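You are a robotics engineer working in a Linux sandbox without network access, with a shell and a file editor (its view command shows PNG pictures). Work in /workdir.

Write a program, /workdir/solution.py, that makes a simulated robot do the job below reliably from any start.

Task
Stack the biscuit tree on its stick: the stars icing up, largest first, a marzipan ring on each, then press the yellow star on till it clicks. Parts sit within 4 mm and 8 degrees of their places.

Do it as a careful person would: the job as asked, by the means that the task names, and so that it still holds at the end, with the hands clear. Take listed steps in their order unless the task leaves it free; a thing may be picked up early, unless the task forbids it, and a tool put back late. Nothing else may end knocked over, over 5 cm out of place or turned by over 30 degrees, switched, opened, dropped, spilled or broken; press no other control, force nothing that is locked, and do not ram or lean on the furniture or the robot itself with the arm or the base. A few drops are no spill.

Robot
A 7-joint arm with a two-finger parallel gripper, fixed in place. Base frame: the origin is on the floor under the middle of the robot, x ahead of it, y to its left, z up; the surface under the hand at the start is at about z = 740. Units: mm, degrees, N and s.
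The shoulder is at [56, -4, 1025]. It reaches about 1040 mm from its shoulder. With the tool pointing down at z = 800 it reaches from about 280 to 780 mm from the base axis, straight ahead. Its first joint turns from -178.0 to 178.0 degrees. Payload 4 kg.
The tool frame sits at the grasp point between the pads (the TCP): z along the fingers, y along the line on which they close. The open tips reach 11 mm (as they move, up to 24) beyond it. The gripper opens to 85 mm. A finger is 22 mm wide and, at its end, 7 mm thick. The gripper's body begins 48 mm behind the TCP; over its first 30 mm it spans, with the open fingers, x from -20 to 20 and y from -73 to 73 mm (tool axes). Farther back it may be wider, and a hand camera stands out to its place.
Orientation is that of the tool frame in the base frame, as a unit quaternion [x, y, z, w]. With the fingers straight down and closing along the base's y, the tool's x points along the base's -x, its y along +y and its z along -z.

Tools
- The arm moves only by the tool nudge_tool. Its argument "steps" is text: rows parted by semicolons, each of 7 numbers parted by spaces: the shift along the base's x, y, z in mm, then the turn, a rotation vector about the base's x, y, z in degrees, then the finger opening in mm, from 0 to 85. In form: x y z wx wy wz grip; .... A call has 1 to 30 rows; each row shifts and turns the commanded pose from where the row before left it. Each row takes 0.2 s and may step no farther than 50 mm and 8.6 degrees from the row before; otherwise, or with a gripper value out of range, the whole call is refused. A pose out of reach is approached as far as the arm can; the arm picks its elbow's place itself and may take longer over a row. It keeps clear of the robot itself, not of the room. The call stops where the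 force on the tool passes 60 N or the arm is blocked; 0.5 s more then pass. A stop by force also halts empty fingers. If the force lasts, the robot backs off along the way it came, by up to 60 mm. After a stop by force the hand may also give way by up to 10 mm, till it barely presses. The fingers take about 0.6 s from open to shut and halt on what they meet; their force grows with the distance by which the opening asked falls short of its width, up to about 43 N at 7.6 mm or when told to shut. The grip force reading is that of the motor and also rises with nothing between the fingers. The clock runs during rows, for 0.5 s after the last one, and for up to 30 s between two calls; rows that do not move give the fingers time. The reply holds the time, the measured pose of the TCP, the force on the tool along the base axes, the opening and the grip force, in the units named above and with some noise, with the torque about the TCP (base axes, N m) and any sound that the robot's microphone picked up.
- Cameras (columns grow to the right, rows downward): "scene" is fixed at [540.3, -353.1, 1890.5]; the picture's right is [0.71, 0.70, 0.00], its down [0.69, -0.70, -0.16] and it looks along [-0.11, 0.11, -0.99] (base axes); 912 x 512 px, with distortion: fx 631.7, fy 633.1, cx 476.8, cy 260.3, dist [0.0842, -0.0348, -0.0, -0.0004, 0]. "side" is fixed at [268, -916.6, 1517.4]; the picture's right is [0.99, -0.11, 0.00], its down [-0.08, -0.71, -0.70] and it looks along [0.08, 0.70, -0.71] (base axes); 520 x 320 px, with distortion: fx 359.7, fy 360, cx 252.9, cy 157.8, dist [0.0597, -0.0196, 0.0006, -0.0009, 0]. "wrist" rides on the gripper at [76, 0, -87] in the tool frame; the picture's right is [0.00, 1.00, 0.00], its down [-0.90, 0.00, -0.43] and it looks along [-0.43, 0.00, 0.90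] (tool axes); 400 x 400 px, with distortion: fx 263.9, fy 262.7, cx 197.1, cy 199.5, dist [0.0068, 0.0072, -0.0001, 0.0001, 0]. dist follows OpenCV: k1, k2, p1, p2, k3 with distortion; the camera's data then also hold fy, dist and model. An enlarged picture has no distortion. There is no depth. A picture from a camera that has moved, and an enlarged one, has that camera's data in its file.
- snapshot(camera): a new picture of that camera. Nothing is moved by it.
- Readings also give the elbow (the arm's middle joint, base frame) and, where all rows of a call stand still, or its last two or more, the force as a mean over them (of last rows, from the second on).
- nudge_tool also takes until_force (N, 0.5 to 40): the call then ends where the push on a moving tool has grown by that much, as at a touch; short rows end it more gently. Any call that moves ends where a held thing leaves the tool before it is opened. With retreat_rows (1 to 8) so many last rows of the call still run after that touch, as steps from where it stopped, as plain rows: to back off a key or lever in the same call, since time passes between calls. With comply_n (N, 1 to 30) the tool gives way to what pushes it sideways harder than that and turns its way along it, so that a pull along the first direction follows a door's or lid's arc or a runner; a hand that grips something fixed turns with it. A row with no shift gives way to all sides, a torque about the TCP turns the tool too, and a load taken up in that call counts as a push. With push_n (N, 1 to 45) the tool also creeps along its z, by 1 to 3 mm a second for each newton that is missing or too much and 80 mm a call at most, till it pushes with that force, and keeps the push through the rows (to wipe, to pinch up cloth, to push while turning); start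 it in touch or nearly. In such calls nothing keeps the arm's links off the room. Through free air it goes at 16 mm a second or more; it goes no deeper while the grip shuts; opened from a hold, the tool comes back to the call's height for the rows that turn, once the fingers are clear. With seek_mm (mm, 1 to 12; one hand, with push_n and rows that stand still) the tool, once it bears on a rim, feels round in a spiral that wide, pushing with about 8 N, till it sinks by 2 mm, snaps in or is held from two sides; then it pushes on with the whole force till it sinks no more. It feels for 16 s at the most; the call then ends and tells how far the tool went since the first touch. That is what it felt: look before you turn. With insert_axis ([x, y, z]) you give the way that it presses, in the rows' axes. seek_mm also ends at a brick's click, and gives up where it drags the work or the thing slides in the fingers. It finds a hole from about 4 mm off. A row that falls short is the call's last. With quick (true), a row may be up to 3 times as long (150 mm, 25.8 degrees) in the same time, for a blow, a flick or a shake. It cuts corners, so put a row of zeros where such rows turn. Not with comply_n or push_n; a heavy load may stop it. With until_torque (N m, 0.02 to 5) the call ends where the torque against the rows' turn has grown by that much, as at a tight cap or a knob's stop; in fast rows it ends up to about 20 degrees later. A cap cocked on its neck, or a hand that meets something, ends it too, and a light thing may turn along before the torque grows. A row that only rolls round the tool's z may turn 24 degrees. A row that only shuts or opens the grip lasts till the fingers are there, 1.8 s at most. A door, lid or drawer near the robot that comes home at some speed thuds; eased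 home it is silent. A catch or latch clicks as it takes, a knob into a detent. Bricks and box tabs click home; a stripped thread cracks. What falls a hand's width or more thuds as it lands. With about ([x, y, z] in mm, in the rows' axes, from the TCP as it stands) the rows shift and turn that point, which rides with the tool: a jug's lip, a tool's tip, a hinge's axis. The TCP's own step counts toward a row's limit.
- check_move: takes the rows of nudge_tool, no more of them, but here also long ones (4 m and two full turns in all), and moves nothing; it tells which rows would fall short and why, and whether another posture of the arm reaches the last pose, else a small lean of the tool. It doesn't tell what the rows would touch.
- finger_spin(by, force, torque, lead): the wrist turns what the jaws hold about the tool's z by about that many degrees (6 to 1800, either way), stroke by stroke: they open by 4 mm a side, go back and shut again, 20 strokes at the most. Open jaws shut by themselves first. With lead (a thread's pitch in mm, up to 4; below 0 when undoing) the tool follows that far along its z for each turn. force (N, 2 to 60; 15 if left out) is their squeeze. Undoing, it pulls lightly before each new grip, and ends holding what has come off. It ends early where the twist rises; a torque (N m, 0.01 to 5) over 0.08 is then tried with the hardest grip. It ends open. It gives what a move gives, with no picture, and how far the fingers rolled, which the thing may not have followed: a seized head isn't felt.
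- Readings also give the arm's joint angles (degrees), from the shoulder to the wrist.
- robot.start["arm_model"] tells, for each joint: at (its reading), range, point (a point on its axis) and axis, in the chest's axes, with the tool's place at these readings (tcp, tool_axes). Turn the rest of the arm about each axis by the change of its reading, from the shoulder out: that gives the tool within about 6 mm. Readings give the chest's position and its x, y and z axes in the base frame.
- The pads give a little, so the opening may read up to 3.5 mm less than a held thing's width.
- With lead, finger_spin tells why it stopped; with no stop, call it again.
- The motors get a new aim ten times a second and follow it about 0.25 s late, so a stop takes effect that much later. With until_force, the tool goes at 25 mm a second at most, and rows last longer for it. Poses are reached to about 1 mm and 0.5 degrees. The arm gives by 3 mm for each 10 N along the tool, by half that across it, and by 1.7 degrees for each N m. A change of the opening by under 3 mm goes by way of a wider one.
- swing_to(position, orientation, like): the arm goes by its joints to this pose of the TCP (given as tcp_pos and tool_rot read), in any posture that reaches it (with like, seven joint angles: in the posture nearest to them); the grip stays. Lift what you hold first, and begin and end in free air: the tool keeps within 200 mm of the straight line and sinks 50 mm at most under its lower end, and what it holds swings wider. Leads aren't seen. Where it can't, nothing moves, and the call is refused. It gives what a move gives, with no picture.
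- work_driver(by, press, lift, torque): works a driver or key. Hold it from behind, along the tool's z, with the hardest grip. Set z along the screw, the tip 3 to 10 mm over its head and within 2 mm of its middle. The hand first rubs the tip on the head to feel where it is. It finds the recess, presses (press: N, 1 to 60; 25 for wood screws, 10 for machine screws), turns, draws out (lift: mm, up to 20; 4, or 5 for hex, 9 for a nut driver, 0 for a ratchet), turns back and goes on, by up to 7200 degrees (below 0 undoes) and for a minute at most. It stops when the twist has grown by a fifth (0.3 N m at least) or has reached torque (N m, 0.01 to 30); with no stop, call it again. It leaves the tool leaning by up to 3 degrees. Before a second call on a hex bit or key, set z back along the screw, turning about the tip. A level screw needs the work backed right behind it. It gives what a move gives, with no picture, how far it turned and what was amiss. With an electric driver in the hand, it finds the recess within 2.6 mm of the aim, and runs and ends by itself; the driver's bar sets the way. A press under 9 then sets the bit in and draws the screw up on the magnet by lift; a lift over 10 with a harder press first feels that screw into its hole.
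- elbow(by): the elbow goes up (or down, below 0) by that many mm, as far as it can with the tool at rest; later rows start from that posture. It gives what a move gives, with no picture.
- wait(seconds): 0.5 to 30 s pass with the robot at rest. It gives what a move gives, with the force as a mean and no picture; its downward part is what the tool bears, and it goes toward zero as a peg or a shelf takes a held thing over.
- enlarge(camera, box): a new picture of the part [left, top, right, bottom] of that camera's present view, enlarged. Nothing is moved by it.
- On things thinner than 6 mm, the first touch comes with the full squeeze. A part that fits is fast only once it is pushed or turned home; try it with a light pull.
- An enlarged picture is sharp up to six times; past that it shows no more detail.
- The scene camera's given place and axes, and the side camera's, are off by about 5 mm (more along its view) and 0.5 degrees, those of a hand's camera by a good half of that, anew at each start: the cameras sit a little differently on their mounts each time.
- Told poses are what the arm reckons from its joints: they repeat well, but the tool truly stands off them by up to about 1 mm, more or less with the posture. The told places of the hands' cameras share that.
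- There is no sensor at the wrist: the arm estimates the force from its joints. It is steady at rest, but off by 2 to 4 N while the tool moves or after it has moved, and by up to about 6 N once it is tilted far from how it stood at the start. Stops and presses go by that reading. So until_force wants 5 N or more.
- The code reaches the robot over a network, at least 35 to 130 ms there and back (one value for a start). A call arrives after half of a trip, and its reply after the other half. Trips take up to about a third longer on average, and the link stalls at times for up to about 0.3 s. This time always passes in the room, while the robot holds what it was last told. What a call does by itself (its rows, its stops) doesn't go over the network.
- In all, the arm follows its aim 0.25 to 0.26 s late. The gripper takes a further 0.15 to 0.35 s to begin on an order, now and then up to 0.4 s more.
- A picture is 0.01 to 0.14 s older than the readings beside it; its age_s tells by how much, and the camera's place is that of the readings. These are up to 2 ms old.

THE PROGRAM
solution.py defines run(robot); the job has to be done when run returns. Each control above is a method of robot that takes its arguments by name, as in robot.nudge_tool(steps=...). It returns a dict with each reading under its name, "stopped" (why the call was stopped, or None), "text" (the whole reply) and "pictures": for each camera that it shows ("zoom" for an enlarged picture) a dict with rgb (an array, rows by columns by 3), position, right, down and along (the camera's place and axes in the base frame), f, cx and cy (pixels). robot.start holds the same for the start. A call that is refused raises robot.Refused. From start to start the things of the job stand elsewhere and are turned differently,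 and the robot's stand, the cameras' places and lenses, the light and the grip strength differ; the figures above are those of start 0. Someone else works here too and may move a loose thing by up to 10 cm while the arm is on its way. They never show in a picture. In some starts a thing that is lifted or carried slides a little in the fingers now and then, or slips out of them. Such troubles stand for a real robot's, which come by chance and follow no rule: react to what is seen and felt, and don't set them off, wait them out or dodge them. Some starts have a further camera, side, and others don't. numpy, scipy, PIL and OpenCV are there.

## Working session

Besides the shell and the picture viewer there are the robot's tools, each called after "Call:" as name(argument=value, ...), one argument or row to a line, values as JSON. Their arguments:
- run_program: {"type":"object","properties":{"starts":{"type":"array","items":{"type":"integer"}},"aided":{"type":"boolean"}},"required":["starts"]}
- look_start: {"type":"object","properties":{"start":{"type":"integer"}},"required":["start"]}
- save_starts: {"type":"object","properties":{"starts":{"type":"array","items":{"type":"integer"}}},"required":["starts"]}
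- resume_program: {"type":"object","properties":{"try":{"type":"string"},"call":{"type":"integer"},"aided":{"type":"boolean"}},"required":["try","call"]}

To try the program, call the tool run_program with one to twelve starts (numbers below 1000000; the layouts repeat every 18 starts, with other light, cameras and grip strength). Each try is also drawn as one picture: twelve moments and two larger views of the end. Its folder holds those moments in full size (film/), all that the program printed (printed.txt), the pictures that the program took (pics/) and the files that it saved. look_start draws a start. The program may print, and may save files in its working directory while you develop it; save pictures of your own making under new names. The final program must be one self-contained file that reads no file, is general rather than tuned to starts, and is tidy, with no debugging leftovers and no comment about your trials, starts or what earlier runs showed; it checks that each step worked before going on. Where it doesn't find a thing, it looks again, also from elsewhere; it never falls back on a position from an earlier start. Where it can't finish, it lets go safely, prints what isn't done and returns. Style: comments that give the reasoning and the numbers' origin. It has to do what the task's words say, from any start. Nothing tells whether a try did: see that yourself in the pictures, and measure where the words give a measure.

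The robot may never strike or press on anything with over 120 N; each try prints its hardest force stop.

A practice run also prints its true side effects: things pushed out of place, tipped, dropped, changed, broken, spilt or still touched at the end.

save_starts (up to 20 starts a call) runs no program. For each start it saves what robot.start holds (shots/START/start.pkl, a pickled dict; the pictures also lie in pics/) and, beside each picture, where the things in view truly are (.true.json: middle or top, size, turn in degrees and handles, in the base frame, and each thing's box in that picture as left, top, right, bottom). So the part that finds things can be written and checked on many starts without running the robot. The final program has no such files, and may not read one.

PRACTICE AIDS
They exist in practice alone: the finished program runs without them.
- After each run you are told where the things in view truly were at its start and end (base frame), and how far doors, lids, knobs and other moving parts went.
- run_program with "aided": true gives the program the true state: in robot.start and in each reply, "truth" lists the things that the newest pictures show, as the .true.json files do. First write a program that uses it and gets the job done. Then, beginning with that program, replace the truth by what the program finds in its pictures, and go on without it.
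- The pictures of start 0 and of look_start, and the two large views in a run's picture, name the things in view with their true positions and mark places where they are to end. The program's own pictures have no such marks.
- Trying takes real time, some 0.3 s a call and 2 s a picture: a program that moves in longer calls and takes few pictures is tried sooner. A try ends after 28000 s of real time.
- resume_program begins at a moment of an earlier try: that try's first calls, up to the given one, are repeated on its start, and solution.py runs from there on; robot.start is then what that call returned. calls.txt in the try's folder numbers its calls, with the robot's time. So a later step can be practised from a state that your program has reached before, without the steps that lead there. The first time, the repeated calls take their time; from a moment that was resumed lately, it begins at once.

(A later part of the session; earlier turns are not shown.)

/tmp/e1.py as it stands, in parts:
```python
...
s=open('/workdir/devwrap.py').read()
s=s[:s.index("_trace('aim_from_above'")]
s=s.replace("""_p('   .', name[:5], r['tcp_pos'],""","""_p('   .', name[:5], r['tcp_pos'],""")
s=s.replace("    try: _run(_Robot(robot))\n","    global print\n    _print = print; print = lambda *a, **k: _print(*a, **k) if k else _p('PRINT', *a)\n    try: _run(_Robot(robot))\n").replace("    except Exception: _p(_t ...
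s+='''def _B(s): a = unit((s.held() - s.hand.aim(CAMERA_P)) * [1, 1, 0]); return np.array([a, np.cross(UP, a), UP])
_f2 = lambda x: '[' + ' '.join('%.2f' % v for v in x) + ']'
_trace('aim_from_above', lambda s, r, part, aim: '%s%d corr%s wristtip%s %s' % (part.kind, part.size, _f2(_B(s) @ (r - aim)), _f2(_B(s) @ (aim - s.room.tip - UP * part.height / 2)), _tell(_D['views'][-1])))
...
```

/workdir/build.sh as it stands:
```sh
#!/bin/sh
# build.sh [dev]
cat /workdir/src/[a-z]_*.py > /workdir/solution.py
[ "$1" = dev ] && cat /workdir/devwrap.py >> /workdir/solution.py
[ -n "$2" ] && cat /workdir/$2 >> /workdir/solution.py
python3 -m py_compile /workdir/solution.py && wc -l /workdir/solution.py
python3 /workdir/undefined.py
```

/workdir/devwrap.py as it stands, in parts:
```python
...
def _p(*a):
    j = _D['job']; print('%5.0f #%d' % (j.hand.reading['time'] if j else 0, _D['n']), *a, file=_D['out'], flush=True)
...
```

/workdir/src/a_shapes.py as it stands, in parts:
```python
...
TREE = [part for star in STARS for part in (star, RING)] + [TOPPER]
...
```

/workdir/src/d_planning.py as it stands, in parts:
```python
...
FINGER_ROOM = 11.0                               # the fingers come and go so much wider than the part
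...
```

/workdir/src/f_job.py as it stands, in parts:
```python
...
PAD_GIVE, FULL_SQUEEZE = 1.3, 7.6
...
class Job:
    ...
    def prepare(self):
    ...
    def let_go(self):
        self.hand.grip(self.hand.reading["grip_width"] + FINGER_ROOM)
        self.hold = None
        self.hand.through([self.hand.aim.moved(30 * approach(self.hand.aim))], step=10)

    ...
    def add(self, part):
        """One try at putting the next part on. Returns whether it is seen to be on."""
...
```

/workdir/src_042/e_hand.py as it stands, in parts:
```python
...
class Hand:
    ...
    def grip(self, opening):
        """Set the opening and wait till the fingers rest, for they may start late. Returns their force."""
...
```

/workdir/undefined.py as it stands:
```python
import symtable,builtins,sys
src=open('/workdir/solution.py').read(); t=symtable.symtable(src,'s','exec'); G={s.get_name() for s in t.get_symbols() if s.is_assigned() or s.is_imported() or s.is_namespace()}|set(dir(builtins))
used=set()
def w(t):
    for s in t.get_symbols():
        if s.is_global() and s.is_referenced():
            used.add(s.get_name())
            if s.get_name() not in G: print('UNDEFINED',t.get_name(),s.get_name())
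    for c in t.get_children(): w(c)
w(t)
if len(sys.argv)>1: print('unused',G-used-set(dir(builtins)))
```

```bash
cd /workdir && cat runs/043_start134/printed.txt; sed -n 36,90p runs/043_start134/calls.txt | cut -c1-200; cat devwrap.py
```

```text
the 108 mm star: the fingers didn't close on it properly
Not on the tree: the 108 mm star, ring 1, the 98 mm star, ring 2, the 88 mm star, ring 3, the 78 mm star, ring 4, the 68 mm star, ring 5, the 58 mm star, ring 6, the 48 mm star, ring 7, the yellow star. Stopped because it is nowhere to be seen.
36 64.7 s snapshot
37 65.6 s enlarge
38 72.3 s nudge_tool
39 73.5 s nudge_tool
40 73.6 s enlarge
41 75.0 s nudge_tool
42 75.8 s nudge_tool
43 78.2 s nudge_tool
44 79.2 s nudge_tool
45 80.0 s nudge_tool
46 81.2 s nudge_tool
47 82.1 s nudge_tool
48 83.3 s nudge_tool
49 84.1 s nudge_tool
50 85.1 s nudge_tool
51 85.9 s nudge_tool
52 87.3 s nudge_tool
53 88.2 s nudge_tool
54 89.4 s nudge_tool
55 90.2 s nudge_tool
56 91.4 s nudge_tool
57 92.2 s nudge_tool
58 93.5 s nudge_tool
59 94.3 s nudge_tool
60 96.0 s nudge_tool
61 96.9 s nudge_tool
62 98.1 s nudge_tool
63 98.9 s nudge_tool
64 100.9 s nudge_tool
65 101.8 s nudge_tool
66 103.0 s nudge_tool
67 103.8 s nudge_tool
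68 105.5 s nudge_tool
69 106.9 s nudge_tool
70 107.7 s nudge_tool
71 108.9 s nudge_tool
72 109.7 s nudge_tool
73 111.0 s nudge_tool
74 112.6 s nudge_tool
75 116.3 s swing_to
76 116.4 s snapshot
77 117.5 s enlarge
78 121.0 s swing_to
79 121.1 s snapshot
80 122.2 s enlarge
81 128.2 s swing_to
82 128.3 s snapshot
83 133.6 s swing_to
84 133.8 s snapshot
85 134.8 s enlarge
86 138.6 s swing_to
87 138.7 s snapshot
88 139.7 s enlarge
89 149.3 s swing_to
90 149.4 s snapshot


# ======== development wrapper (not part of the final file)
import pickle as _pk, traceback as _tb, time as _time
np.set_printoptions(precision=1, suppress=True, linewidth=220)
_D = dict(truth=None, views=[], n=0, out=open('dev.txt', 'w'), job=None)
def _p(*a):
    j = _D['job']; print('%5.0f #%d' % (j.hand.reading['time'] if j else 0, _D['n']), *a, file=_D['out'], flush=True)
class _Robot:
    def __init__(s, r): s.r = r; s.start = r.start; s.Refused = r.Refused
    def __getattr__(s, name):
        def f(**kw):
            _D['n'] += 1
            try: r = getattr(s.r, name)(**kw)
            except s.r.Refused as e: _p('REFUSED', name, e); raise
            if r.get('pictures'): _D['truth'] = r.get('truth')
            if 'tcp_pos' in r:
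                x = [l for l in r['text'].split('\n') if l.split(':')[0] not in ('time','tcp_pos','tool_rot','force','moment','grip_width','grasp_force','joint angles','elbow','chest position','chest axes',"joints allow a turn about the tool's z of") and 'mean' not in l]
                _p('   .', name[:5], r['tcp_pos'], 'F', r['force'], 'g', r['grip_width'], r['grasp_force'], np.round(r['joint angles']).astype(int), '!!' * bool(x), *x)
            return r
        return f
_vi = View.__init__
def _vinit(s, picture, camera, cast=(0, 0)):
    _vi(s, picture, camera, cast); s._a = (picture, camera, cast); s._fits = []; s._truth = _D['truth']
View.__init__ = _vinit
_fit = fit
def fit(view, shape, guess, cov, search, slack=2.5):
    f = _fit(view, shape, guess, cov, search, slack); view._fits.append((shape, guess, cov, search, slack, f)); return f
_refit = refit
def refit(view, *a, **k):
    f = _refit(view, *a, **k); view._fits[-1] = view._fits[-1][:-1] + (f,); return f
def _keep(cls, name):
    g = getattr(cls, name)
    def f(s, *a, **k):
        v = g(s, *a, **k); v._name = '%d_%s_%d' % (len(_D['views']), _tb.extract_stack()[-2].name, _D['job'].room.stacked); _D['views'].append(v)
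        for o in _D['views'][-6:-5]:
            if 'calib' not in o._name: o.colours = {}; o.rgb = o.redness = o.yellowness = None
        return v
    setattr(cls, name, f)
_keep(Hand, 'look'); _keep(Job, 'overview')
def _tell(v):
    o = [v._name]
    for col in dict.fromkeys(x[0][0][0] for x in v._fits):
        fs = [x for x in v._fits if x[0][0][0] == col]; sh, g, _, _, _, f = max(fs, key=lambda x: x[-1].match)
        o.append('%s n%d m%.2f p%s d%s tilt%.1f' % (col, len(fs), f.match, f.pose.p, f.pose.p - g.p, angle_between(UP, f.pose.R[:, 2] * np.sign(f.pose.R[2, 2]))))
        T = [t for t in v._truth or [] if t['name'][:4] == dict(green='star', cream='marz', stick='tree', wood='star', baked='star', red='tree').get(col, 'suga')]
        if T:
            c = [np.array(t['centre']) + [0, 0, 93 * (col == 'stick') - 94 * (col == 'red')] for t in T]; i = np.argmin(norm(np.array(c) - f.pose.p)); o.append('ERR%s t%d' % (f.pose.p - c[i], T[i]['tilt']))
    return ' '.join(o)
def _trace(name, after):
    g = getattr(Job, name)
    def f(s, *a, **k):
        try: r = g(s, *a, **k)
        except Mishap as e: _p('MISHAP', name, e, '|', _tell(_D['views'][-1])); raise
        _p(name, after(s, r, *a)); return r
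    setattr(Job, name, f)
_last = lambda s, r, *a: _tell(_D['views'][-1])
for _n in ('inspect', 'reach_for', 'take', 'sight', 'over_tip'): _trace(_n, _last)
_trace('sees_seated', lambda s, r, *a: '%s %s' % (r, _tell(_D['views'][-1])))
_trace('calibrate', lambda s, r, *a: '%s %s tip %s\n%s' % (s.hand.mount.p - CAMERA_P, turn_of(CAMERA_R.T @ s.hand.mount.R).round(2).tolist(), s.room.tip, '\n'.join(_tell(v) for v in _D['views'] if 'calib' in v._name)))
_trace('take_stock', lambda s, r, *a: '%d boards %d clutter ' % (len(s.room.boards), len(s.room.clutter)) + ' '.join('%s%d%s%.1f' % (t.part.kind[0], t.part.size, t.p[:2].astype(int), t.strength) for t in s.room.things))
for _n in ('free_hand', 'set_down', 'add', 'ease_down'):
    if hasattr(Job, _n): _trace(_n, lambda s, r, *a: r)
_pg = plan_grasp
def plan_grasp(room, thing, pose, *a):
    r = _pg(room, thing, pose, *a)
    _p('plan', thing.part.kind, thing.part.size, r and 'cost %.1f lean %.0f width %.0f q%s' % (r[0].cost, angle_between(-UP, r[0].hold.R[:, 2]) * -np.sign(r[0].hold.R[2, 0]), r[0].width, joints_for(r[1] @ r[0].hold).round()))
    return r
_ji = Job.__init__
def _jinit(s, robot): _ji(s, robot); _D['job'] = s
Job.__init__ = _jinit
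_run = run
def run(robot):
    t0 = _time.time(); c0 = _time.process_time()
    global print
    _print = print; print = lambda *a, **k: _print(*a, **k) if k else _p('PRINT', *a)
    try: _run(_Robot(robot))
    except Exception: _p(_tb.format_exc()); _print(_tb.format_exc()[-700:])
    P = lambda p: (p.R, p.p)
    _pk.dump([dict(name=v._name, picture=v._a[0], camera=P(v.camera), cast=v._a[2], tool=P(getattr(v, 'tool', Pose())), hidden=np.packbits(v.hidden), truth=v._truth,
                   fits=[(sh, P(g), c, se, sl, P(f.pose), f.match) for sh, g, c, se, sl, f in v._fits]) for v in _D['views']], open('log.pkl', 'wb'))
    _print('stacked', _D['job'].room.stacked, 'real %.0f cpu %.0f' % (_time.time() - t0, _time.process_time() - c0))
def _B(s): a = unit((s.held() - s.hand.aim(CAMERA_P)) * [1, 1, 0]); return np.array([a, np.cross(UP, a), UP])
_f2 = lambda x: '[' + ' '.join('%.2f' % v for v in x) + ']'
_trace('aim_from_above', lambda s, r, part, aim: '%s%d corr%s wristtip%s %s' % (part.kind, part.size, _f2(_B(s) @ (r - aim)), _f2(_B(s) @ (aim - s.room.tip - UP * part.height / 2)), _tell(_D['views'][-1])))
_trace('align_scene', lambda s, r, b: '%s %s %s' % (s.aligned, s.room.stand() - b.p, _tell(_D['views'][-1])))
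_trace('stand_from_above', _last)
_trace('follow_stand', lambda s, r: '%s %s' % (s.room.tip, _tell(_D['views'][-1])))
_sk = Job.sinks
def _sinks(s, part, goal):
    b = s.hold; r = _sk(s, part, goal); c = b @ s.hold.inv(); R = (s.hand.measured() @ b.inv()).R
    _p('sinks', r[0], part.kind + '%d' % part.size, 'z %.1f' % (goal[2] - s.room.tip[2] - part.height / 2), 'slid', _f2(_B(s) @ R @ c.p), 'tilt %.1f' % angle_between(c.R[:, 2], UP), 'off', _f2(_B(s) @ (s.held() - goal)), 'aim', _f2(_B(s) @ (goal - s.room.tip))); return r
Job.sinks = _sinks
_fo = Hand.follow
def _follow(s, path, **k):
    r = _fo(s, path, **k)
    if r and _D['job'] and _D['job'].hold is not None: _p('      lag', _f2(s.aim.p - s.measured().p), _tb.extract_stack()[-4].name, _tb.extract_stack()[-3].name)
    return r
Hand.follow = _follow
```

```bash
cd /workdir && cat > x_first.py <<'EOF'
TREE_ALL = TREE
def _build(s):
    s.prepare()
    for _ in range(3):
        if s.add(TREE[0]): s.room.stacked = 1; break
Job.build = _build
EOF
./build.sh dev x_first.py
```

```text
1907 /workdir/solution.py
```

Call:
run_program(
  starts=[134],
  aided=true,
)

```text
start 134: the program ran to its end; ended at 159 s after 101 calls; force stops 0; side effects: tree star0 broken; picture: runs/044_start134/film.png
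truly, at the start (base frame, mm): tree stand middle [612.0, -145.0, 834.0], turned -135.0 degrees; star biscuit middle [763.0, -45.0, 763.0], turned -135.0 degrees; marzipan ring middle [494.0, -90.0, 746.0], turned 13.0 degrees; star biscuit middle [410.0, -274.0, 763.0], turned -97.0 degrees; marzipan ring middle [698.0, 252.0, 746.0], turned -40.0 degrees; star biscuit middle [616.0, -329.0, 756.0], turned -149.0 degrees; marzipan ring middle [465.0, -43.0, 746.0], turned -97.0 degrees; star biscuit middle [778.0, 204.0, 754.0], turned 99.0 degrees; marzipan ring middle [322.0, -129.0, 746.0], turned 130.0 degrees; star biscuit middle [234.0, -319.0, 745.0], turned 40.0 degrees; marzipan ring middle [504.0, -200.0, 764.0], turned -23.0 degrees; star biscuit middle [581.0, 0.0, 745.0], turned -146.0 degrees; marzipan ring middle [532.0, -427.0, 746.0], turned 87.0 degrees; star biscuit middle [526.0, 72.0, 745.0], turned -73.0 degrees; marzipan ring middle [416.0, -397.0, 764.0], turned -52.0 degrees; sugar star middle [708.0, -193.0, 763.0], turned 67.0 degrees
truly, at the end (base frame, mm): tree stand middle [612.0, -145.0, 834.0], turned -135.0 degrees; star biscuit middle [-3993.0, 8168.0, -59995.0], turned -136.0 degrees; marzipan ring middle [494.0, -90.0, 746.0], turned 13.0 degrees; star biscuit middle [410.0, -274.0, 763.0], turned -97.0 degrees; marzipan ring middle [698.0, 252.0, 746.0], turned -40.0 degrees; star biscuit middle [616.0, -329.0, 756.0], turned -149.0 degrees; marzipan ring middle [465.0, -43.0, 746.0], turned -97.0 degrees; star biscuit middle [778.0, 204.0, 754.0], turned 99.0 degrees; marzipan ring middle [322.0, -129.0, 746.0], turned 130.0 degrees; star biscuit middle [234.0, -319.0, 745.0], turned 40.0 degrees; marzipan ring middle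 [504.0, -200.0, 764.0], turned -23.0 degrees; star biscuit middle [581.0, 0.0, 745.0], turned -146.0 degrees; marzipan ring middle [532.0, -427.0, 746.0], turned 87.0 degrees; star biscuit middle [526.0, 72.0, 745.0], turned -73.0 degrees; marzipan ring middle [416.0, -397.0, 764.0], turned -52.0 degrees; sugar star middle [708.0, -193.0, 763.0], turned 67.0 degrees
stacked 0 real 111 cpu 16
```

```bash
cd /workdir && grep -n "plan star" runs/044_start134/dev.txt | head; awk '/plan star/{f=1} f' runs/044_start134/dev.txt | head -50 | cut -c1-190; head -8 runs/044_start134/dev.txt | cut -c1-150
```

```text
34:   65 #37 plan star 108 cost 0.3 lean 20 width 57 q[  7.  57.   0.  68.  24.  47. 105.]
78:  119 #77 plan star 108 cost 0.6 lean 20 width 57 q[-13.  64.   0.  51. -16.  61. -92.]
94:  143 #91 plan star 108 cost 42.4 lean -15 width 57 q[  3.  65.   0.  53.  28.  52. -71.]
97:  149 #94 plan star 108 cost 6.9 lean 20 width 57 q[-14.  68.   0.  41. -16.  71. -78.]
   65 #37 plan star 108 cost 0.3 lean 20 width 57 q[  7.  57.   0.  68.  24.  47. 105.]
   65 #38    . nudge [732.1, -13.2, 891.5] F [-2.5, -3.6, -1.7] g 85.2 0.0 [  6  49   0  62  20  59 112] 
   73 #39    . nudge [731.7, -13.2, 825.8] F [-2.5, -2.3, -2.3] g 85.2 0.0 [  7  54   0  66  22  52 108] 
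   74 #40 reach_for 19_reach_for_0 green n2 m0.83 p[763.5 -45.  763. ] d[ 0.1 -0.3  0.1] tilt0.3 ERR[ 0.5 -0.  -0. ] t0
   74 #41    . nudge [731.6, -13.4, 826.6] F [-2.5, -0.5, -2.4] g 68.4 0.1 [  7  54   0  66  22  52 108] 
   76 #42    . nudge [731.6, -13.5, 826.5] F [-2.6, -0.4, -2.4] g 68.4 0.0 [  7  54   0  66  22  52 108] 
   76 #43    . nudge [731.7, -14.1, 780.3] F [-2.0, -0.8, -2.1] g 68.4 0.1 [  7  57   1  68  23  46 106] 
   79 #44    . nudge [731.9, -14.1, 781.4] F [-0.6, 0.0, -0.1] g 56.8 8.8 [  7  57   1  68  23  46 106] 
   81 #45    . nudge [731.8, -14.1, 781.2] F [-0.8, 0.1, -0.9] g 56.8 9.0 [  7  57   1  68  23  46 106] 
   81 #46    . nudge [731.8, -14.1, 781.2] F [-3.0, 0.4, -3.2] g 68.4 0.0 [  7  57   1  68  23  46 106] 
   83 #47    . nudge [731.8, -14.1, 781.3] F [-2.9, 1.1, -3.9] g 68.4 0.0 [  7  57   1  68  23  46 106] 
   84 #48    . nudge [731.8, -14.0, 781.2] F [-2.3, 0.3, -3.7] g 56.8 10.8 [  7  57   1  68  23  46 106] 
   85 #49    . nudge [731.8, -14.1, 781.2] F [-2.3, 0.4, -3.7] g 56.8 11.0 [  7  57   1  68  23  46 106] 
   86 #50    . nudge [731.8, -14.1, 781.2] F [-2.8, -0.9, -2.8] g 68.0 0.1 [  7  57   1  68  23  46 106] 
   87 #51    . nudge [731.8, -14.1, 781.2] F [-2.6, -0.4, -2.7] g 68.0 0.2 [  7  57   1  68  23  46 106] 
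   88 #52    . nudge [731.8, -14.0, 781.2] F [-3.2, -0.7, -2.5] g 56.8 11.6 [  7  57   1  68  23  46 106] 
   90 #53    . nudge [731.8, -14.1, 781.2] F [-3.5, -0.6, -2.5] g 56.8 11.7 [  7  57   1  68  23  46 106] 
   90 #54    . nudge [731.8, -14.1, 781.2] F [-3.2, -1.2, -2.8] g 68.0 0.0 [  7  57   1  68  23  46 106] 
   92 #55    . nudge [731.8, -14.1, 781.2] F [-2.5, -1.3, -2.0] g 68.0 0.1 [  7  57   1  68  23  46 106] 
   93 #56    . nudge [731.8, -14.1, 781.2] F [-1.6, -1.9, -1.8] g 56.8 13.6 [  7  57   1  68  23  46 106] 
   94 #57    . nudge [731.8, -14.1, 781.2] F [-1.0, -2.1, -2.1] g 56.8 13.0 [  7  57   1  68  23  46 106] 
   95 #58    . nudge [731.8, -14.1, 781.2] F [-1.5, -1.9, -2.5] g 68.0 0.0 [  7  57   1  68  23  46 106] 
   96 #59    . nudge [731.8, -14.1, 781.2] F [-1.5, -2.0, -2.4] g 68.0 0.2 [  7  57   1  68  23  46 106] 
   97 #60    . nudge [731.7, -14.1, 781.3] F [-1.3, -2.2, -1.6] g 56.8 13.4 [  7  57   1  68  23  46 106] 
   99 #61    . nudge [731.7, -14.1, 781.3] F [-1.4, -2.7, -1.0] g 56.8 14.0 [  7  57   1  68  23  46 106] 
  100 #62    . nudge [731.7, -14.1, 781.3] F [-1.8, -2.4, -1.3] g 68.0 0.1 [  7  57   1  68  23  46 106] 
  101 #63    . nudge [731.7, -14.1, 781.3] F [-2.0, -1.8, -1.8] g 68.0 0.0 [  7  57   1  68  23  46 106] 
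  102 #64    . nudge [731.7, -14.1, 781.3] F [-2.0, -0.9, -1.2] g 56.8 13.5 [  7  57   1  68  23  46 106] 
  104 #65    . nudge [731.7, -14.1, 781.3] F [-1.9, -0.9, -1.1] g 56.8 13.4 [  7  57   1  68  23  46 106] 
  104 #66    . nudge [731.7, -14.1, 781.3] F [-1.2, -1.2, -1.5] g 68.0 0.0 [  7  57   1  68  23  46 106] 
  106 #67    . nudge [731.7, -14.1, 781.3] F [-0.8, -1.3, -1.2] g 68.0 0.0 [  7  57   1  68  23  46 106] 
  106 #68    . nudge [732.2, -14.0, 787.6] F [-1.9, -0.5, -0.7] g 48.0 0.1 [  7  57   1  68  23  47 106] !! heard: crash stopped in row 1: the held thing left the tool; the commanded pose is
  108 #69    . nudge [732.5, -14.1, 787.0] F [-2.6, -1.6, -1.8] g 49.2 0.1 [  7  57   1  68  23  47 106] 
  109 #70    . nudge [732.4, -14.1, 787.0] F [-1.5, -1.7, -2.2] g 49.2 0.1 [  7  57   1  68  23  47 106] 
  110 #70 MISHAP take the fingers didn't close on it properly | 19_reach_for_0 green n2 m0.83 p[763.5 -45.  763. ] d[ 0.1 -0.3  0.1] tilt0.3 ERR[ 0.5 -0.  -0. ] t0
  110 #70 PRINT the 108 mm star: the fingers didn't close on it properly
  110 #71    . nudge [732.5, -14.1, 787.0] F [-2.7, -1.2, -1.4] g 60.0 0.0 [  7  57   1  68  23  47 106] 
  111 #72    . nudge [732.4, -14.1, 787.0] F [-2.6, -1.5, -0.9] g 60.0 0.1 [  7  57   1  68  23  47 106] 
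  112 #73    . nudge [732.1, -14.7, 817.1] F [-2.8, -2.0, -3.8] g 60.0 0.1 [  7  54   0  67  22  50 107] 
  113 #73 free_hand False
  113 #73 add False
  113 #74    . nudge [732.6, -14.6, 1008.1] F [-2.6, -1.5, -2.1] g 60.0 0.0 [  5  45  -3  49  20  76 116] 
  115 #75    . swing [738.9, -64.8, 1008.0] F [-2.1, 1.0, -3.7] g 60.0 0.0 [-16  43  -2  56 -20  67  60] 
  119 #77 inspect 21_inspect_0 green n3 m0.52 p[763.  -47.4 760. ] d[ 0.5  2.9 -2.9] tilt6.4 ERR[182.  -47.4  15. ] t0
  119 #77 plan star 108 cost 0.6 lean 20 width 57 q[-13.  64.   0.  51. -16.  61. -92.]
  119 #78    . nudge [751.5, -85.5, 906.6] F [-0.6, -0.5, -1.7] g 85.2 0.2 [ -5  57  25  45 -37  78 -68] 
  128 #79    . nudge [751.3, -88.7, 892.7] F [-4.3, 0.0, -0.9] g 85.2 0.1 [ -4  58  28  44 -38  78 -86] 
  129 #80    . nudge [751.1, -88.4, 827.6] F [-0.7, 0.0, -2.5] g 85.2 0.1 [ -4  62  26  50 -39  71 -83] 
  130 #81 MISHAP reach_for it is no longer where it was | 22_reach_for_0 green n2 m0.40 p[764.2 -46.7 762.4] d[1.3 0.7 2.4] tilt1.2 ERR[183.2 -46.7  17.4] t0
  130 #81 PRINT the 108 mm star: it is no longer where it was
    0 #1    . nudge [239.7, -466.4, 996.1] F [-1.3, -0.2, -1.4] g 0.0 18.8 [-51  30  30  80 -15  75 -98] 
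    0 #2    . nudge [239.7, -466.4, 996.1] F [-1.4, -0.4, -1.3] g 0.0 18.3 [-51  30  30  80 -15  75 -98] 
    0 #3    . nudge [239.7, -466.4, 996.1] F [-1.7, -0.8, -1.6] g 85.2 0.1 [-51  30  30  80 -15  75 -98] 
    0 #4    . nudge [239.7, -466.4, 996.1] F [-3.1, -1.1, -1.9] g 85.2 0.1 [-51  30  30  80 -15  75 -98] 
    5 #6    . nudge [240.0, -466.6, 1008.1] F [-2.1, -0.9, -1.8] g 85.2 0.2 [-51  29  30  78 -14  77 -99] 
    6 #7    . swing [181.8, -356.0, 1047.7] F [-1.3, -0.9, -3.0] g 85.2 0.1 [-67  10   5  95  -1  75   9] 
   12 #9 stand_from_above 2_stand_from_above_0 red n1 m0.78 p[ 614.2 -143.7  735. ] d[ 2.5 -3.3 -5. ] tilt0.0 ERR[ 2.2  1.3 -5. ] t0
   12 #10    . swing [582.3, -151.1, 1008.2] F [-3.0, -1.1, -4.0] g 85.2 0.0 [-27  22   0  92 -23  50  59] 
```

```bash
cd /workdir && grep -n "FINGER_ROOM *=\|FINGER_ROOM,.*=" src/*.py; cat > x_sq.py <<'EOF'
class _Done(BaseException): pass
def _squeeze(s, thing, width):
    hand = s.hand
    for rk in np.arange(9.5, 23, 1.5):
        short = PAD_GIVE + FULL_SQUEEZE * rk / hand.strength
        for ph in (0, 0.33, 0.67, 1.0, 1.33, 1.67, 2.0):
            hand.grip(width + FINGER_ROOM + ph); w0 = hand.reading['grip_width']
            F = hand.grip(width - short)
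            _p('SQ %.1f rk %.1f short %.2f ph %.2f from %.1f ask %.2f w %.1f F %.1f' % (hand.strength, rk, short, ph, w0, width - short, hand.reading['grip_width'], F))
            if F < 1 and abs(hand.reading['grip_width'] - width) > 2.5: return
def _sq(s, thing, width):
    _squeeze(s, thing, width); raise _Done()
Job.squeeze = _sq
def _build(s):
    s.prepare()
    try:
        for _ in range(3): s.add(TREE[0])
    except _Done: s.let_go()
Job.build = _build
EOF
./build.sh dev x_sq.py
```

```text
src/d_planning.py:235:FINGER_ROOM = 11.0                               # the fingers come and go so much wider than the part
src/d_planning.py:328:            cost += room.risk(tools[0], min(width + FINGER_ROOM, FULL_OPEN), tree=norm((low - room.tip)[:2]) > 20)
1920 /workdir/solution.py
```

Call:
run_program(
  starts=[134,47,39,110,52,104,122,106],
  aided=true,
)

```text
start 134: the program ran to its end; ended at 304 s after 248 calls; force stops 0; side effects: tree star0 broken; picture: runs/045_start134/film.png
truly, at the start (base frame, mm): tree stand middle [612.0, -145.0, 834.0], turned -135.0 degrees; star biscuit middle [763.0, -45.0, 763.0], turned -135.0 degrees; marzipan ring middle [494.0, -90.0, 746.0], turned 13.0 degrees; star biscuit middle [410.0, -274.0, 763.0], turned -97.0 degrees; marzipan ring middle [698.0, 252.0, 746.0], turned -40.0 degrees; star biscuit middle [616.0, -329.0, 756.0], turned -149.0 degrees; marzipan ring middle [465.0, -43.0, 746.0], turned -97.0 degrees; star biscuit middle [778.0, 204.0, 754.0], turned 99.0 degrees; marzipan ring middle [322.0, -129.0, 746.0], turned 130.0 degrees; star biscuit middle [234.0, -319.0, 745.0], turned 40.0 degrees; marzipan ring middle [504.0, -200.0, 764.0], turned -23.0 degrees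; star biscuit middle [581.0, 0.0, 745.0], turned -146.0 degrees; marzipan ring middle [532.0, -427.0, 746.0], turned 87.0 degrees; star biscuit middle [526.0, 72.0, 745.0], turned -73.0 degrees; marzipan ring middle [416.0, -397.0, 764.0], turned -52.0 degrees; sugar star middle [708.0, -193.0, 763.0], turned 67.0 degrees
truly, at the end (base frame, mm): tree stand middle [612.0, -145.0, 834.0], turned -135.0 degrees; star biscuit middle [-3993.0, 8168.0, -59995.0], turned -136.0 degrees; marzipan ring middle [494.0, -90.0, 746.0], turned 13.0 degrees; star biscuit middle [410.0, -274.0, 763.0], turned -97.0 degrees; marzipan ring middle [698.0, 252.0, 746.0], turned -40.0 degrees; star biscuit middle [616.0, -329.0, 756.0], turned -149.0 degrees; marzipan ring middle [465.0, -43.0, 746.0], turned -97.0 degrees; star biscuit middle [779.0, 204.0, 754.0], turned 99.0 degrees; marzipan ring middle [322.0, -129.0, 746.0], turned 130.0 degrees; star biscuit middle [234.0, -319.0, 745.0], turned 40.0 degrees; marzipan ring middle [504.0, -200.0, 764.0], turned -23.0 degrees; star biscuit middle [581.0, 0.0, 745.0], turned -146.0 degrees; marzipan ring middle [532.0, -427.0, 746.0], turned 87.0 degrees; star biscuit middle [526.0, 72.0, 745.0], turned -73.0 degrees; marzipan ring middle [416.0, -397.0, 764.0], turned -52.0 degrees; sugar star middle [708.0, -193.0, 763.0], turned 67.0 degrees
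stacked 0 real 253 cpu 11

start 47: the program ran to its end; ended at 158 s after 113 calls; force stops 1, the hardest at 60 N; side effects: tree star0 broken; picture: runs/045_start47/film.png
truly, at the start (base frame, mm): tree stand middle [579.0, -183.0, 834.0], turned -132.0 degrees; star biscuit middle [488.0, -40.0, 745.0], turned -50.0 degrees; marzipan ring middle [685.0, 37.0, 764.0], turned 123.0 degrees; star biscuit middle [213.0, -394.0, 755.0], turned 135.0 degrees; marzipan ring middle [987.0, -5.0, 746.0], turned -11.0 degrees; star biscuit middle [504.0, -399.0, 763.0], turned 141.0 degrees; marzipan ring middle [379.0, -88.0, 746.0], turned 64.0 degrees; star biscuit middle [870.0, -53.0, 763.0], turned -44.0 degrees; marzipan ring middle [290.0, -220.0, 764.0], turned -139.0 degrees; star biscuit middle [303.0, -468.0, 759.0], turned 124.0 degrees; marzipan ring middle [419.0, -487.0, 746.0], turned -82.0 degrees; star biscuit middle [773.0, 138.0, 755.0], turned -103.0 degrees; marzipan ring middle [368.0, -201.0, 764.0], turned -81.0 degrees; star biscuit middle [441.0, -150.0, 745.0], turned -57.0 degrees; marzipan ring middle [182.0, -267.0, 746.0], turned -67.0 degrees; sugar star middle [361.0, -416.0, 781.0], turned -79.0 degrees
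truly, at the end (base frame, mm): tree stand middle [579.0, -183.0, 834.0], turned -132.0 degrees; star biscuit middle [-4029.0, 8133.0, -59995.0], turned -48.0 degrees; marzipan ring middle [685.0, 37.0, 764.0], turned 123.0 degrees; star biscuit middle [213.0, -394.0, 755.0], turned 135.0 degrees; marzipan ring middle [987.0, -5.0, 746.0], turned -11.0 degrees; star biscuit middle [504.0, -399.0, 763.0], turned 141.0 degrees; marzipan ring middle [379.0, -88.0, 746.0], turned 64.0 degrees; star biscuit middle [870.0, -53.0, 763.0], turned -44.0 degrees; marzipan ring middle [290.0, -220.0, 764.0], turned -139.0 degrees; star biscuit middle [303.0, -468.0, 759.0], turned 124.0 degrees; marzipan ring middle [419.0, -487.0, 746.0], turned -82.0 degrees; star biscuit middle [773.0, 138.0, 755.0], turned -103.0 degrees; marzipan ring middle [368.0, -201.0, 764.0], turned -81.0 degrees; star biscuit middle [441.0, -150.0, 745.0], turned -57.0 degrees; marzipan ring middle [182.0, -267.0, 746.0], turned -67.0 degrees; sugar star middle [361.0, -416.0, 781.0], turned -79.0 degrees
stacked 0 real 129 cpu 9

start 39: the program ran to its end; ended at 85 s after 51 calls; force stops 0; side effects: none; picture: runs/045_start39/film.png
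truly, at the start (base frame, mm): tree stand middle [625.0, -100.0, 834.0], turned -126.0 degrees; star biscuit middle [779.0, -10.0, 763.0], turned -134.0 degrees; marzipan ring middle [647.0, 197.0, 746.0], turned -90.0 degrees; star biscuit middle [512.0, 7.0, 745.0], turned 142.0 degrees; marzipan ring middle [466.0, -88.0, 746.0], turned 140.0 degrees; star biscuit middle [473.0, -296.0, 763.0], turned 144.0 degrees; marzipan ring middle [730.0, 204.0, 764.0], turned -55.0 degrees; star biscuit middle [846.0, 174.0, 755.0], turned -48.0 degrees; marzipan ring middle [672.0, -224.0, 746.0], turned 103.0 degrees; star biscuit middle [302.0, -338.0, 763.0], turned -148.0 degrees; marzipan ring middle [242.0, -182.0, 746.0], turned -38.0 degrees; star biscuit middle [684.0, 98.0, 763.0], turned -145.0 degrees; marzipan ring middle [345.0, -252.0, 764.0], turned 73.0 degrees; star biscuit middle [868.0, -103.0, 745.0], turned 77.0 degrees; marzipan ring middle [426.0, -377.0, 764.0], turned 36.0 degrees; sugar star middle [608.0, -342.0, 763.0], turned -146.0 degrees
truly, at the end (base frame, mm): tree stand middle [625.0, -100.0, 834.0], turned -126.0 degrees; star biscuit middle [817.0, 51.0, 763.0], turned -133.0 degrees; marzipan ring middle [647.0, 197.0, 746.0], turned -90.0 degrees; star biscuit middle [512.0, 7.0, 745.0], turned 142.0 degrees; marzipan ring middle [466.0, -88.0, 746.0], turned 140.0 degrees; star biscuit middle [473.0, -296.0, 763.0], turned 144.0 degrees; marzipan ring middle [730.0, 204.0, 764.0], turned -55.0 degrees; star biscuit middle [846.0, 174.0, 755.0], turned -48.0 degrees; marzipan ring middle [672.0, -224.0, 746.0], turned 103.0 degrees; star biscuit middle [302.0, -338.0, 763.0], turned -148.0 degrees; marzipan ring middle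 [242.0, -182.0, 746.0], turned -38.0 degrees; star biscuit middle [684.0, 98.0, 763.0], turned -145.0 degrees; marzipan ring middle [345.0, -252.0, 764.0], turned 73.0 degrees; star biscuit middle [868.0, -103.0, 745.0], turned 77.0 degrees; marzipan ring middle [426.0, -377.0, 764.0], turned 36.0 degrees; sugar star middle [608.0, -342.0, 763.0], turned -146.0 degrees
stacked 0 real 80 cpu 10

start 110: the program ran to its end; ended at 54 s after 32 calls; force stops 0; side effects: none; picture: runs/045_start110/film.png
truly, at the start (base frame, mm): tree stand middle [610.0, -116.0, 834.0], turned -129.0 degrees; star biscuit middle [802.0, -183.0, 745.0], turned 92.0 degrees; marzipan ring middle [821.0, 20.0, 764.0], turned 115.0 degrees; star biscuit middle [379.0, -416.0, 763.0], turned 47.0 degrees; marzipan ring middle [488.0, -6.0, 746.0], turned 19.0 degrees; star biscuit middle [580.0, -495.0, 756.0], turned -66.0 degrees; marzipan ring middle [534.0, 59.0, 746.0], turned -48.0 degrees; star biscuit middle [899.0, 82.0, 762.0], turned -58.0 degrees; marzipan ring middle [454.0, -164.0, 746.0], turned -9.0 degrees; star biscuit middle [420.0, -519.0, 761.0], turned -66.0 degrees; marzipan ring middle [511.0, -301.0, 764.0], turned 117.0 degrees; star biscuit middle [893.0, -55.0, 763.0], turned -89.0 degrees; marzipan ring middle [470.0, -79.0, 746.0], turned 164.0 degrees; star biscuit middle [768.0, -24.0, 763.0], turned -77.0 degrees; marzipan ring middle [341.0, -268.0, 764.0], turned -119.0 degrees; sugar star middle [220.0, -257.0, 763.0], turned 118.0 degrees
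truly, at the end (base frame, mm): tree stand middle [620.0, -64.0, 834.0], turned -128.0 degrees; star biscuit middle [802.0, -183.0, 745.0], turned 92.0 degrees; marzipan ring middle [821.0, 20.0, 764.0], turned 115.0 degrees; star biscuit middle [379.0, -416.0, 763.0], turned 47.0 degrees; marzipan ring middle [488.0, -6.0, 746.0], turned 19.0 degrees; star biscuit middle [580.0, -495.0, 756.0], turned -66.0 degrees; marzipan ring middle [534.0, 59.0, 746.0], turned -48.0 degrees; star biscuit middle [899.0, 82.0, 762.0], turned -58.0 degrees; marzipan ring middle [454.0, -164.0, 746.0], turned -9.0 degrees; star biscuit middle [420.0, -519.0, 761.0], turned -66.0 degrees; marzipan ring middle [511.0, -301.0, 764.0], turned 117.0 degrees; star biscuit middle [893.0, -55.0, 763.0], turned -89.0 degrees; marzipan ring middle [470.0, -79.0, 746.0], turned 164.0 degrees; star biscuit middle [768.0, -24.0, 763.0], turned -77.0 degrees; marzipan ring middle [341.0, -268.0, 764.0], turned -119.0 degrees; sugar star middle [220.0, -257.0, 763.0], turned 118.0 degrees
stacked 0 real 43 cpu 3

start 52: the program ran to its end; ended at 42 s after 28 calls; force stops 0; side effects: none; picture: runs/045_start52/film.png
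truly, at the start (base frame, mm): tree stand middle [576.0, -322.0, 834.0], turned -135.0 degrees; star biscuit middle [723.0, -164.0, 763.0], turned 50.0 degrees; marzipan ring middle [530.0, -199.0, 751.0], turned 103.0 degrees; star biscuit middle [435.0, -474.0, 763.0], turned 55.0 degrees; marzipan ring middle [663.0, -113.0, 764.0], turned -17.0 degrees; star biscuit middle [592.0, -514.0, 755.0], turned -114.0 degrees; marzipan ring middle [544.0, -41.0, 746.0], turned -155.0 degrees; star biscuit middle [817.0, -31.0, 745.0], turned -134.0 degrees; marzipan ring middle [525.0, -437.0, 764.0], turned 83.0 degrees; star biscuit middle [314.0, -607.0, 745.0], turned -34.0 degrees; marzipan ring middle [526.0, -585.0, 746.0], turned 74.0 degrees; star biscuit middle [885.0, -250.0, 745.0], turned -74.0 degrees; marzipan ring middle [328.0, -512.0, 764.0], turned 9.0 degrees; star biscuit middle [440.0, -208.0, 745.0], turned -53.0 degrees; marzipan ring middle [491.0, -262.0, 746.0], turned -71.0 degrees; sugar star middle [246.0, -525.0, 763.0], turned 177.0 degrees
truly, at the end (base frame, mm): tree stand middle [639.0, -360.0, 834.0], turned -137.0 degrees; star biscuit middle [723.0, -164.0, 763.0], turned 50.0 degrees; marzipan ring middle [530.0, -199.0, 751.0], turned 103.0 degrees; star biscuit middle [435.0, -474.0, 763.0], turned 55.0 degrees; marzipan ring middle [663.0, -113.0, 764.0], turned -17.0 degrees; star biscuit middle [592.0, -514.0, 755.0], turned -114.0 degrees; marzipan ring middle [544.0, -41.0, 746.0], turned -155.0 degrees; star biscuit middle [817.0, -31.0, 745.0], turned -134.0 degrees; marzipan ring middle [525.0, -437.0, 764.0], turned 83.0 degrees; star biscuit middle [314.0, -607.0, 745.0], turned -34.0 degrees; marzipan ring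 middle [526.0, -585.0, 746.0], turned 74.0 degrees; star biscuit middle [885.0, -250.0, 745.0], turned -74.0 degrees; marzipan ring middle [328.0, -512.0, 764.0], turned 9.0 degrees; star biscuit middle [440.0, -208.0, 745.0], turned -53.0 degrees; marzipan ring middle [491.0, -262.0, 746.0], turned -71.0 degrees; sugar star middle [246.0, -525.0, 763.0], turned 177.0 degrees
stacked 0 real 34 cpu 1

start 104: the program ran to its end; ended at 311 s after 276 calls; force stops 0; side effects: tree star0 broken; picture: runs/045_start104/film.png
truly, at the start (base frame, mm): tree stand middle [569.0, -273.0, 834.0], turned -137.0 degrees; star biscuit middle [756.0, -364.0, 745.0], turned 36.0 degrees; marzipan ring middle [721.0, 133.0, 746.0], turned 13.0 degrees; star biscuit middle [340.0, -498.0, 763.0], turned 75.0 degrees; marzipan ring middle [749.0, 98.0, 746.0], turned 116.0 degrees; star biscuit middle [608.0, -497.0, 755.0], turned -57.0 degrees; marzipan ring middle [646.0, -47.0, 764.0], turned -18.0 degrees; star biscuit middle [815.0, -65.0, 763.0], turned -158.0 degrees; marzipan ring middle [288.0, -317.0, 746.0], turned -6.0 degrees; star biscuit middle [414.0, -595.0, 763.0], turned 62.0 degrees; marzipan ring middle [455.0, -223.0, 746.0], turned 52.0 degrees; star biscuit middle [540.0, -86.0, 745.0], turned 126.0 degrees; marzipan ring middle [315.0, -195.0, 746.0], turned 93.0 degrees; star biscuit middle [943.0, -156.0, 745.0], turned -158.0 degrees; marzipan ring middle [192.0, -424.0, 746.0], turned 24.0 degrees; sugar star middle [458.0, -318.0, 781.0], turned 98.0 degrees
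truly, at the end (base frame, mm): tree stand middle [569.0, -273.0, 834.0], turned -137.0 degrees; star biscuit middle [-4029.0, 8062.0, -59995.0], turned 38.0 degrees; marzipan ring middle [721.0, 133.0, 746.0], turned 13.0 degrees; star biscuit middle [340.0, -498.0, 763.0], turned 75.0 degrees; marzipan ring middle [749.0, 98.0, 746.0], turned 116.0 degrees; star biscuit middle [608.0, -497.0, 755.0], turned -57.0 degrees; marzipan ring middle [646.0, -47.0, 764.0], turned -18.0 degrees; star biscuit middle [815.0, -65.0, 763.0], turned -158.0 degrees; marzipan ring middle [288.0, -317.0, 746.0], turned -6.0 degrees; star biscuit middle [414.0, -595.0, 763.0], turned 62.0 degrees; marzipan ring middle [455.0, -223.0, 746.0], turned 52.0 degrees; star biscuit middle [540.0, -86.0, 745.0], turned 126.0 degrees; marzipan ring middle [315.0, -195.0, 746.0], turned 93.0 degrees; star biscuit middle [943.0, -156.0, 745.0], turned -158.0 degrees; marzipan ring middle [192.0, -424.0, 746.0], turned 24.0 degrees; sugar star middle [458.0, -318.0, 781.0], turned 98.0 degrees
stacked 0 real 255 cpu 10

start 122: the program ran to its end; ended at 238 s after 194 calls; force stops 0; side effects: tree star0 broken; picture: runs/045_start122/film.png
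truly, at the start (base frame, mm): tree stand middle [569.0, -273.0, 834.0], turned -137.0 degrees; star biscuit middle [756.0, -364.0, 745.0], turned 36.0 degrees; marzipan ring middle [721.0, 133.0, 746.0], turned 13.0 degrees; star biscuit middle [340.0, -498.0, 763.0], turned 75.0 degrees; marzipan ring middle [749.0, 98.0, 746.0], turned 116.0 degrees; star biscuit middle [608.0, -497.0, 755.0], turned -57.0 degrees; marzipan ring middle [646.0, -47.0, 764.0], turned -18.0 degrees; star biscuit middle [815.0, -65.0, 763.0], turned -158.0 degrees; marzipan ring middle [288.0, -317.0, 746.0], turned -6.0 degrees; star biscuit middle [414.0, -595.0, 763.0], turned 62.0 degrees; marzipan ring middle [455.0, -223.0, 746.0], turned 52.0 degrees; star biscuit middle [540.0, -86.0, 745.0], turned 126.0 degrees; marzipan ring middle [315.0, -195.0, 746.0], turned 93.0 degrees; star biscuit middle [943.0, -156.0, 745.0], turned -158.0 degrees; marzipan ring middle [192.0, -424.0, 746.0], turned 24.0 degrees; sugar star middle [458.0, -318.0, 781.0], turned 98.0 degrees
truly, at the end (base frame, mm): tree stand middle [569.0, -273.0, 834.0], turned -137.0 degrees; star biscuit middle [-4029.0, 8062.0, -59995.0], turned 39.0 degrees; marzipan ring middle [721.0, 133.0, 746.0], turned 13.0 degrees; star biscuit middle [340.0, -498.0, 763.0], turned 75.0 degrees; marzipan ring middle [749.0, 98.0, 746.0], turned 116.0 degrees; star biscuit middle [608.0, -497.0, 755.0], turned -57.0 degrees; marzipan ring middle [646.0, -47.0, 764.0], turned -18.0 degrees; star biscuit middle [815.0, -65.0, 763.0], turned -158.0 degrees; marzipan ring middle [288.0, -317.0, 746.0], turned -6.0 degrees; star biscuit middle [414.0, -595.0, 763.0], turned 62.0 degrees; marzipan ring middle [455.0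, -223.0, 746.0], turned 52.0 degrees; star biscuit middle [540.0, -86.0, 745.0], turned 126.0 degrees; marzipan ring middle [315.0, -195.0, 746.0], turned 93.0 degrees; star biscuit middle [943.0, -156.0, 745.0], turned -158.0 degrees; marzipan ring middle [192.0, -424.0, 746.0], turned 24.0 degrees; sugar star middle [458.0, -318.0, 781.0], turned 98.0 degrees
stacked 0 real 193 cpu 10

start 106: the program ran to its end; ended at 276 s after 242 calls; force stops 0; side effects: tree star0 broken; picture: runs/045_start106/film.png
truly, at the start (base frame, mm): tree stand middle [576.0, -322.0, 834.0], turned -135.0 degrees; star biscuit middle [723.0, -164.0, 763.0], turned 50.0 degrees; marzipan ring middle [530.0, -199.0, 751.0], turned 103.0 degrees; star biscuit middle [435.0, -474.0, 763.0], turned 55.0 degrees; marzipan ring middle [663.0, -113.0, 764.0], turned -17.0 degrees; star biscuit middle [592.0, -514.0, 755.0], turned -114.0 degrees; marzipan ring middle [544.0, -41.0, 746.0], turned -155.0 degrees; star biscuit middle [817.0, -31.0, 745.0], turned -134.0 degrees; marzipan ring middle [525.0, -437.0, 764.0], turned 83.0 degrees; star biscuit middle [314.0, -607.0, 745.0], turned -34.0 degrees; marzipan ring middle [526.0, -586.0, 746.0], turned 74.0 degrees; star biscuit middle [885.0, -251.0, 745.0], turned -74.0 degrees; marzipan ring middle [328.0, -512.0, 764.0], turned 9.0 degrees; star biscuit middle [440.0, -208.0, 745.0], turned -53.0 degrees; marzipan ring middle [491.0, -262.0, 746.0], turned -71.0 degrees; sugar star middle [246.0, -525.0, 763.0], turned 177.0 degrees
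truly, at the end (base frame, mm): tree stand middle [576.0, -322.0, 834.0], turned -135.0 degrees; star biscuit middle [-4029.0, 7991.0, -59995.0], turned 48.0 degrees; marzipan ring middle [530.0, -199.0, 751.0], turned 103.0 degrees; star biscuit middle [435.0, -474.0, 763.0], turned 55.0 degrees; marzipan ring middle [663.0, -113.0, 764.0], turned -17.0 degrees; star biscuit middle [592.0, -514.0, 755.0], turned -114.0 degrees; marzipan ring middle [544.0, -41.0, 746.0], turned -155.0 degrees; star biscuit middle [817.0, -31.0, 745.0], turned -134.0 degrees; marzipan ring middle [525.0, -437.0, 764.0], turned 83.0 degrees; star biscuit middle [314.0, -607.0, 745.0], turned -34.0 degrees; marzipan ring middle [526.0, -586.0, 746.0], turned 74.0 degrees; star biscuit middle [885.0, -251.0, 745.0], turned -74.0 degrees; marzipan ring middle [328.0, -512.0, 764.0], turned 9.0 degrees; star biscuit middle [440.0, -208.0, 745.0], turned -53.0 degrees; marzipan ring middle [491.0, -262.0, 746.0], turned -71.0 degrees; sugar star middle [246.0, -525.0, 763.0], turned 177.0 degrees
stacked 0 real 256 cpu 9
```

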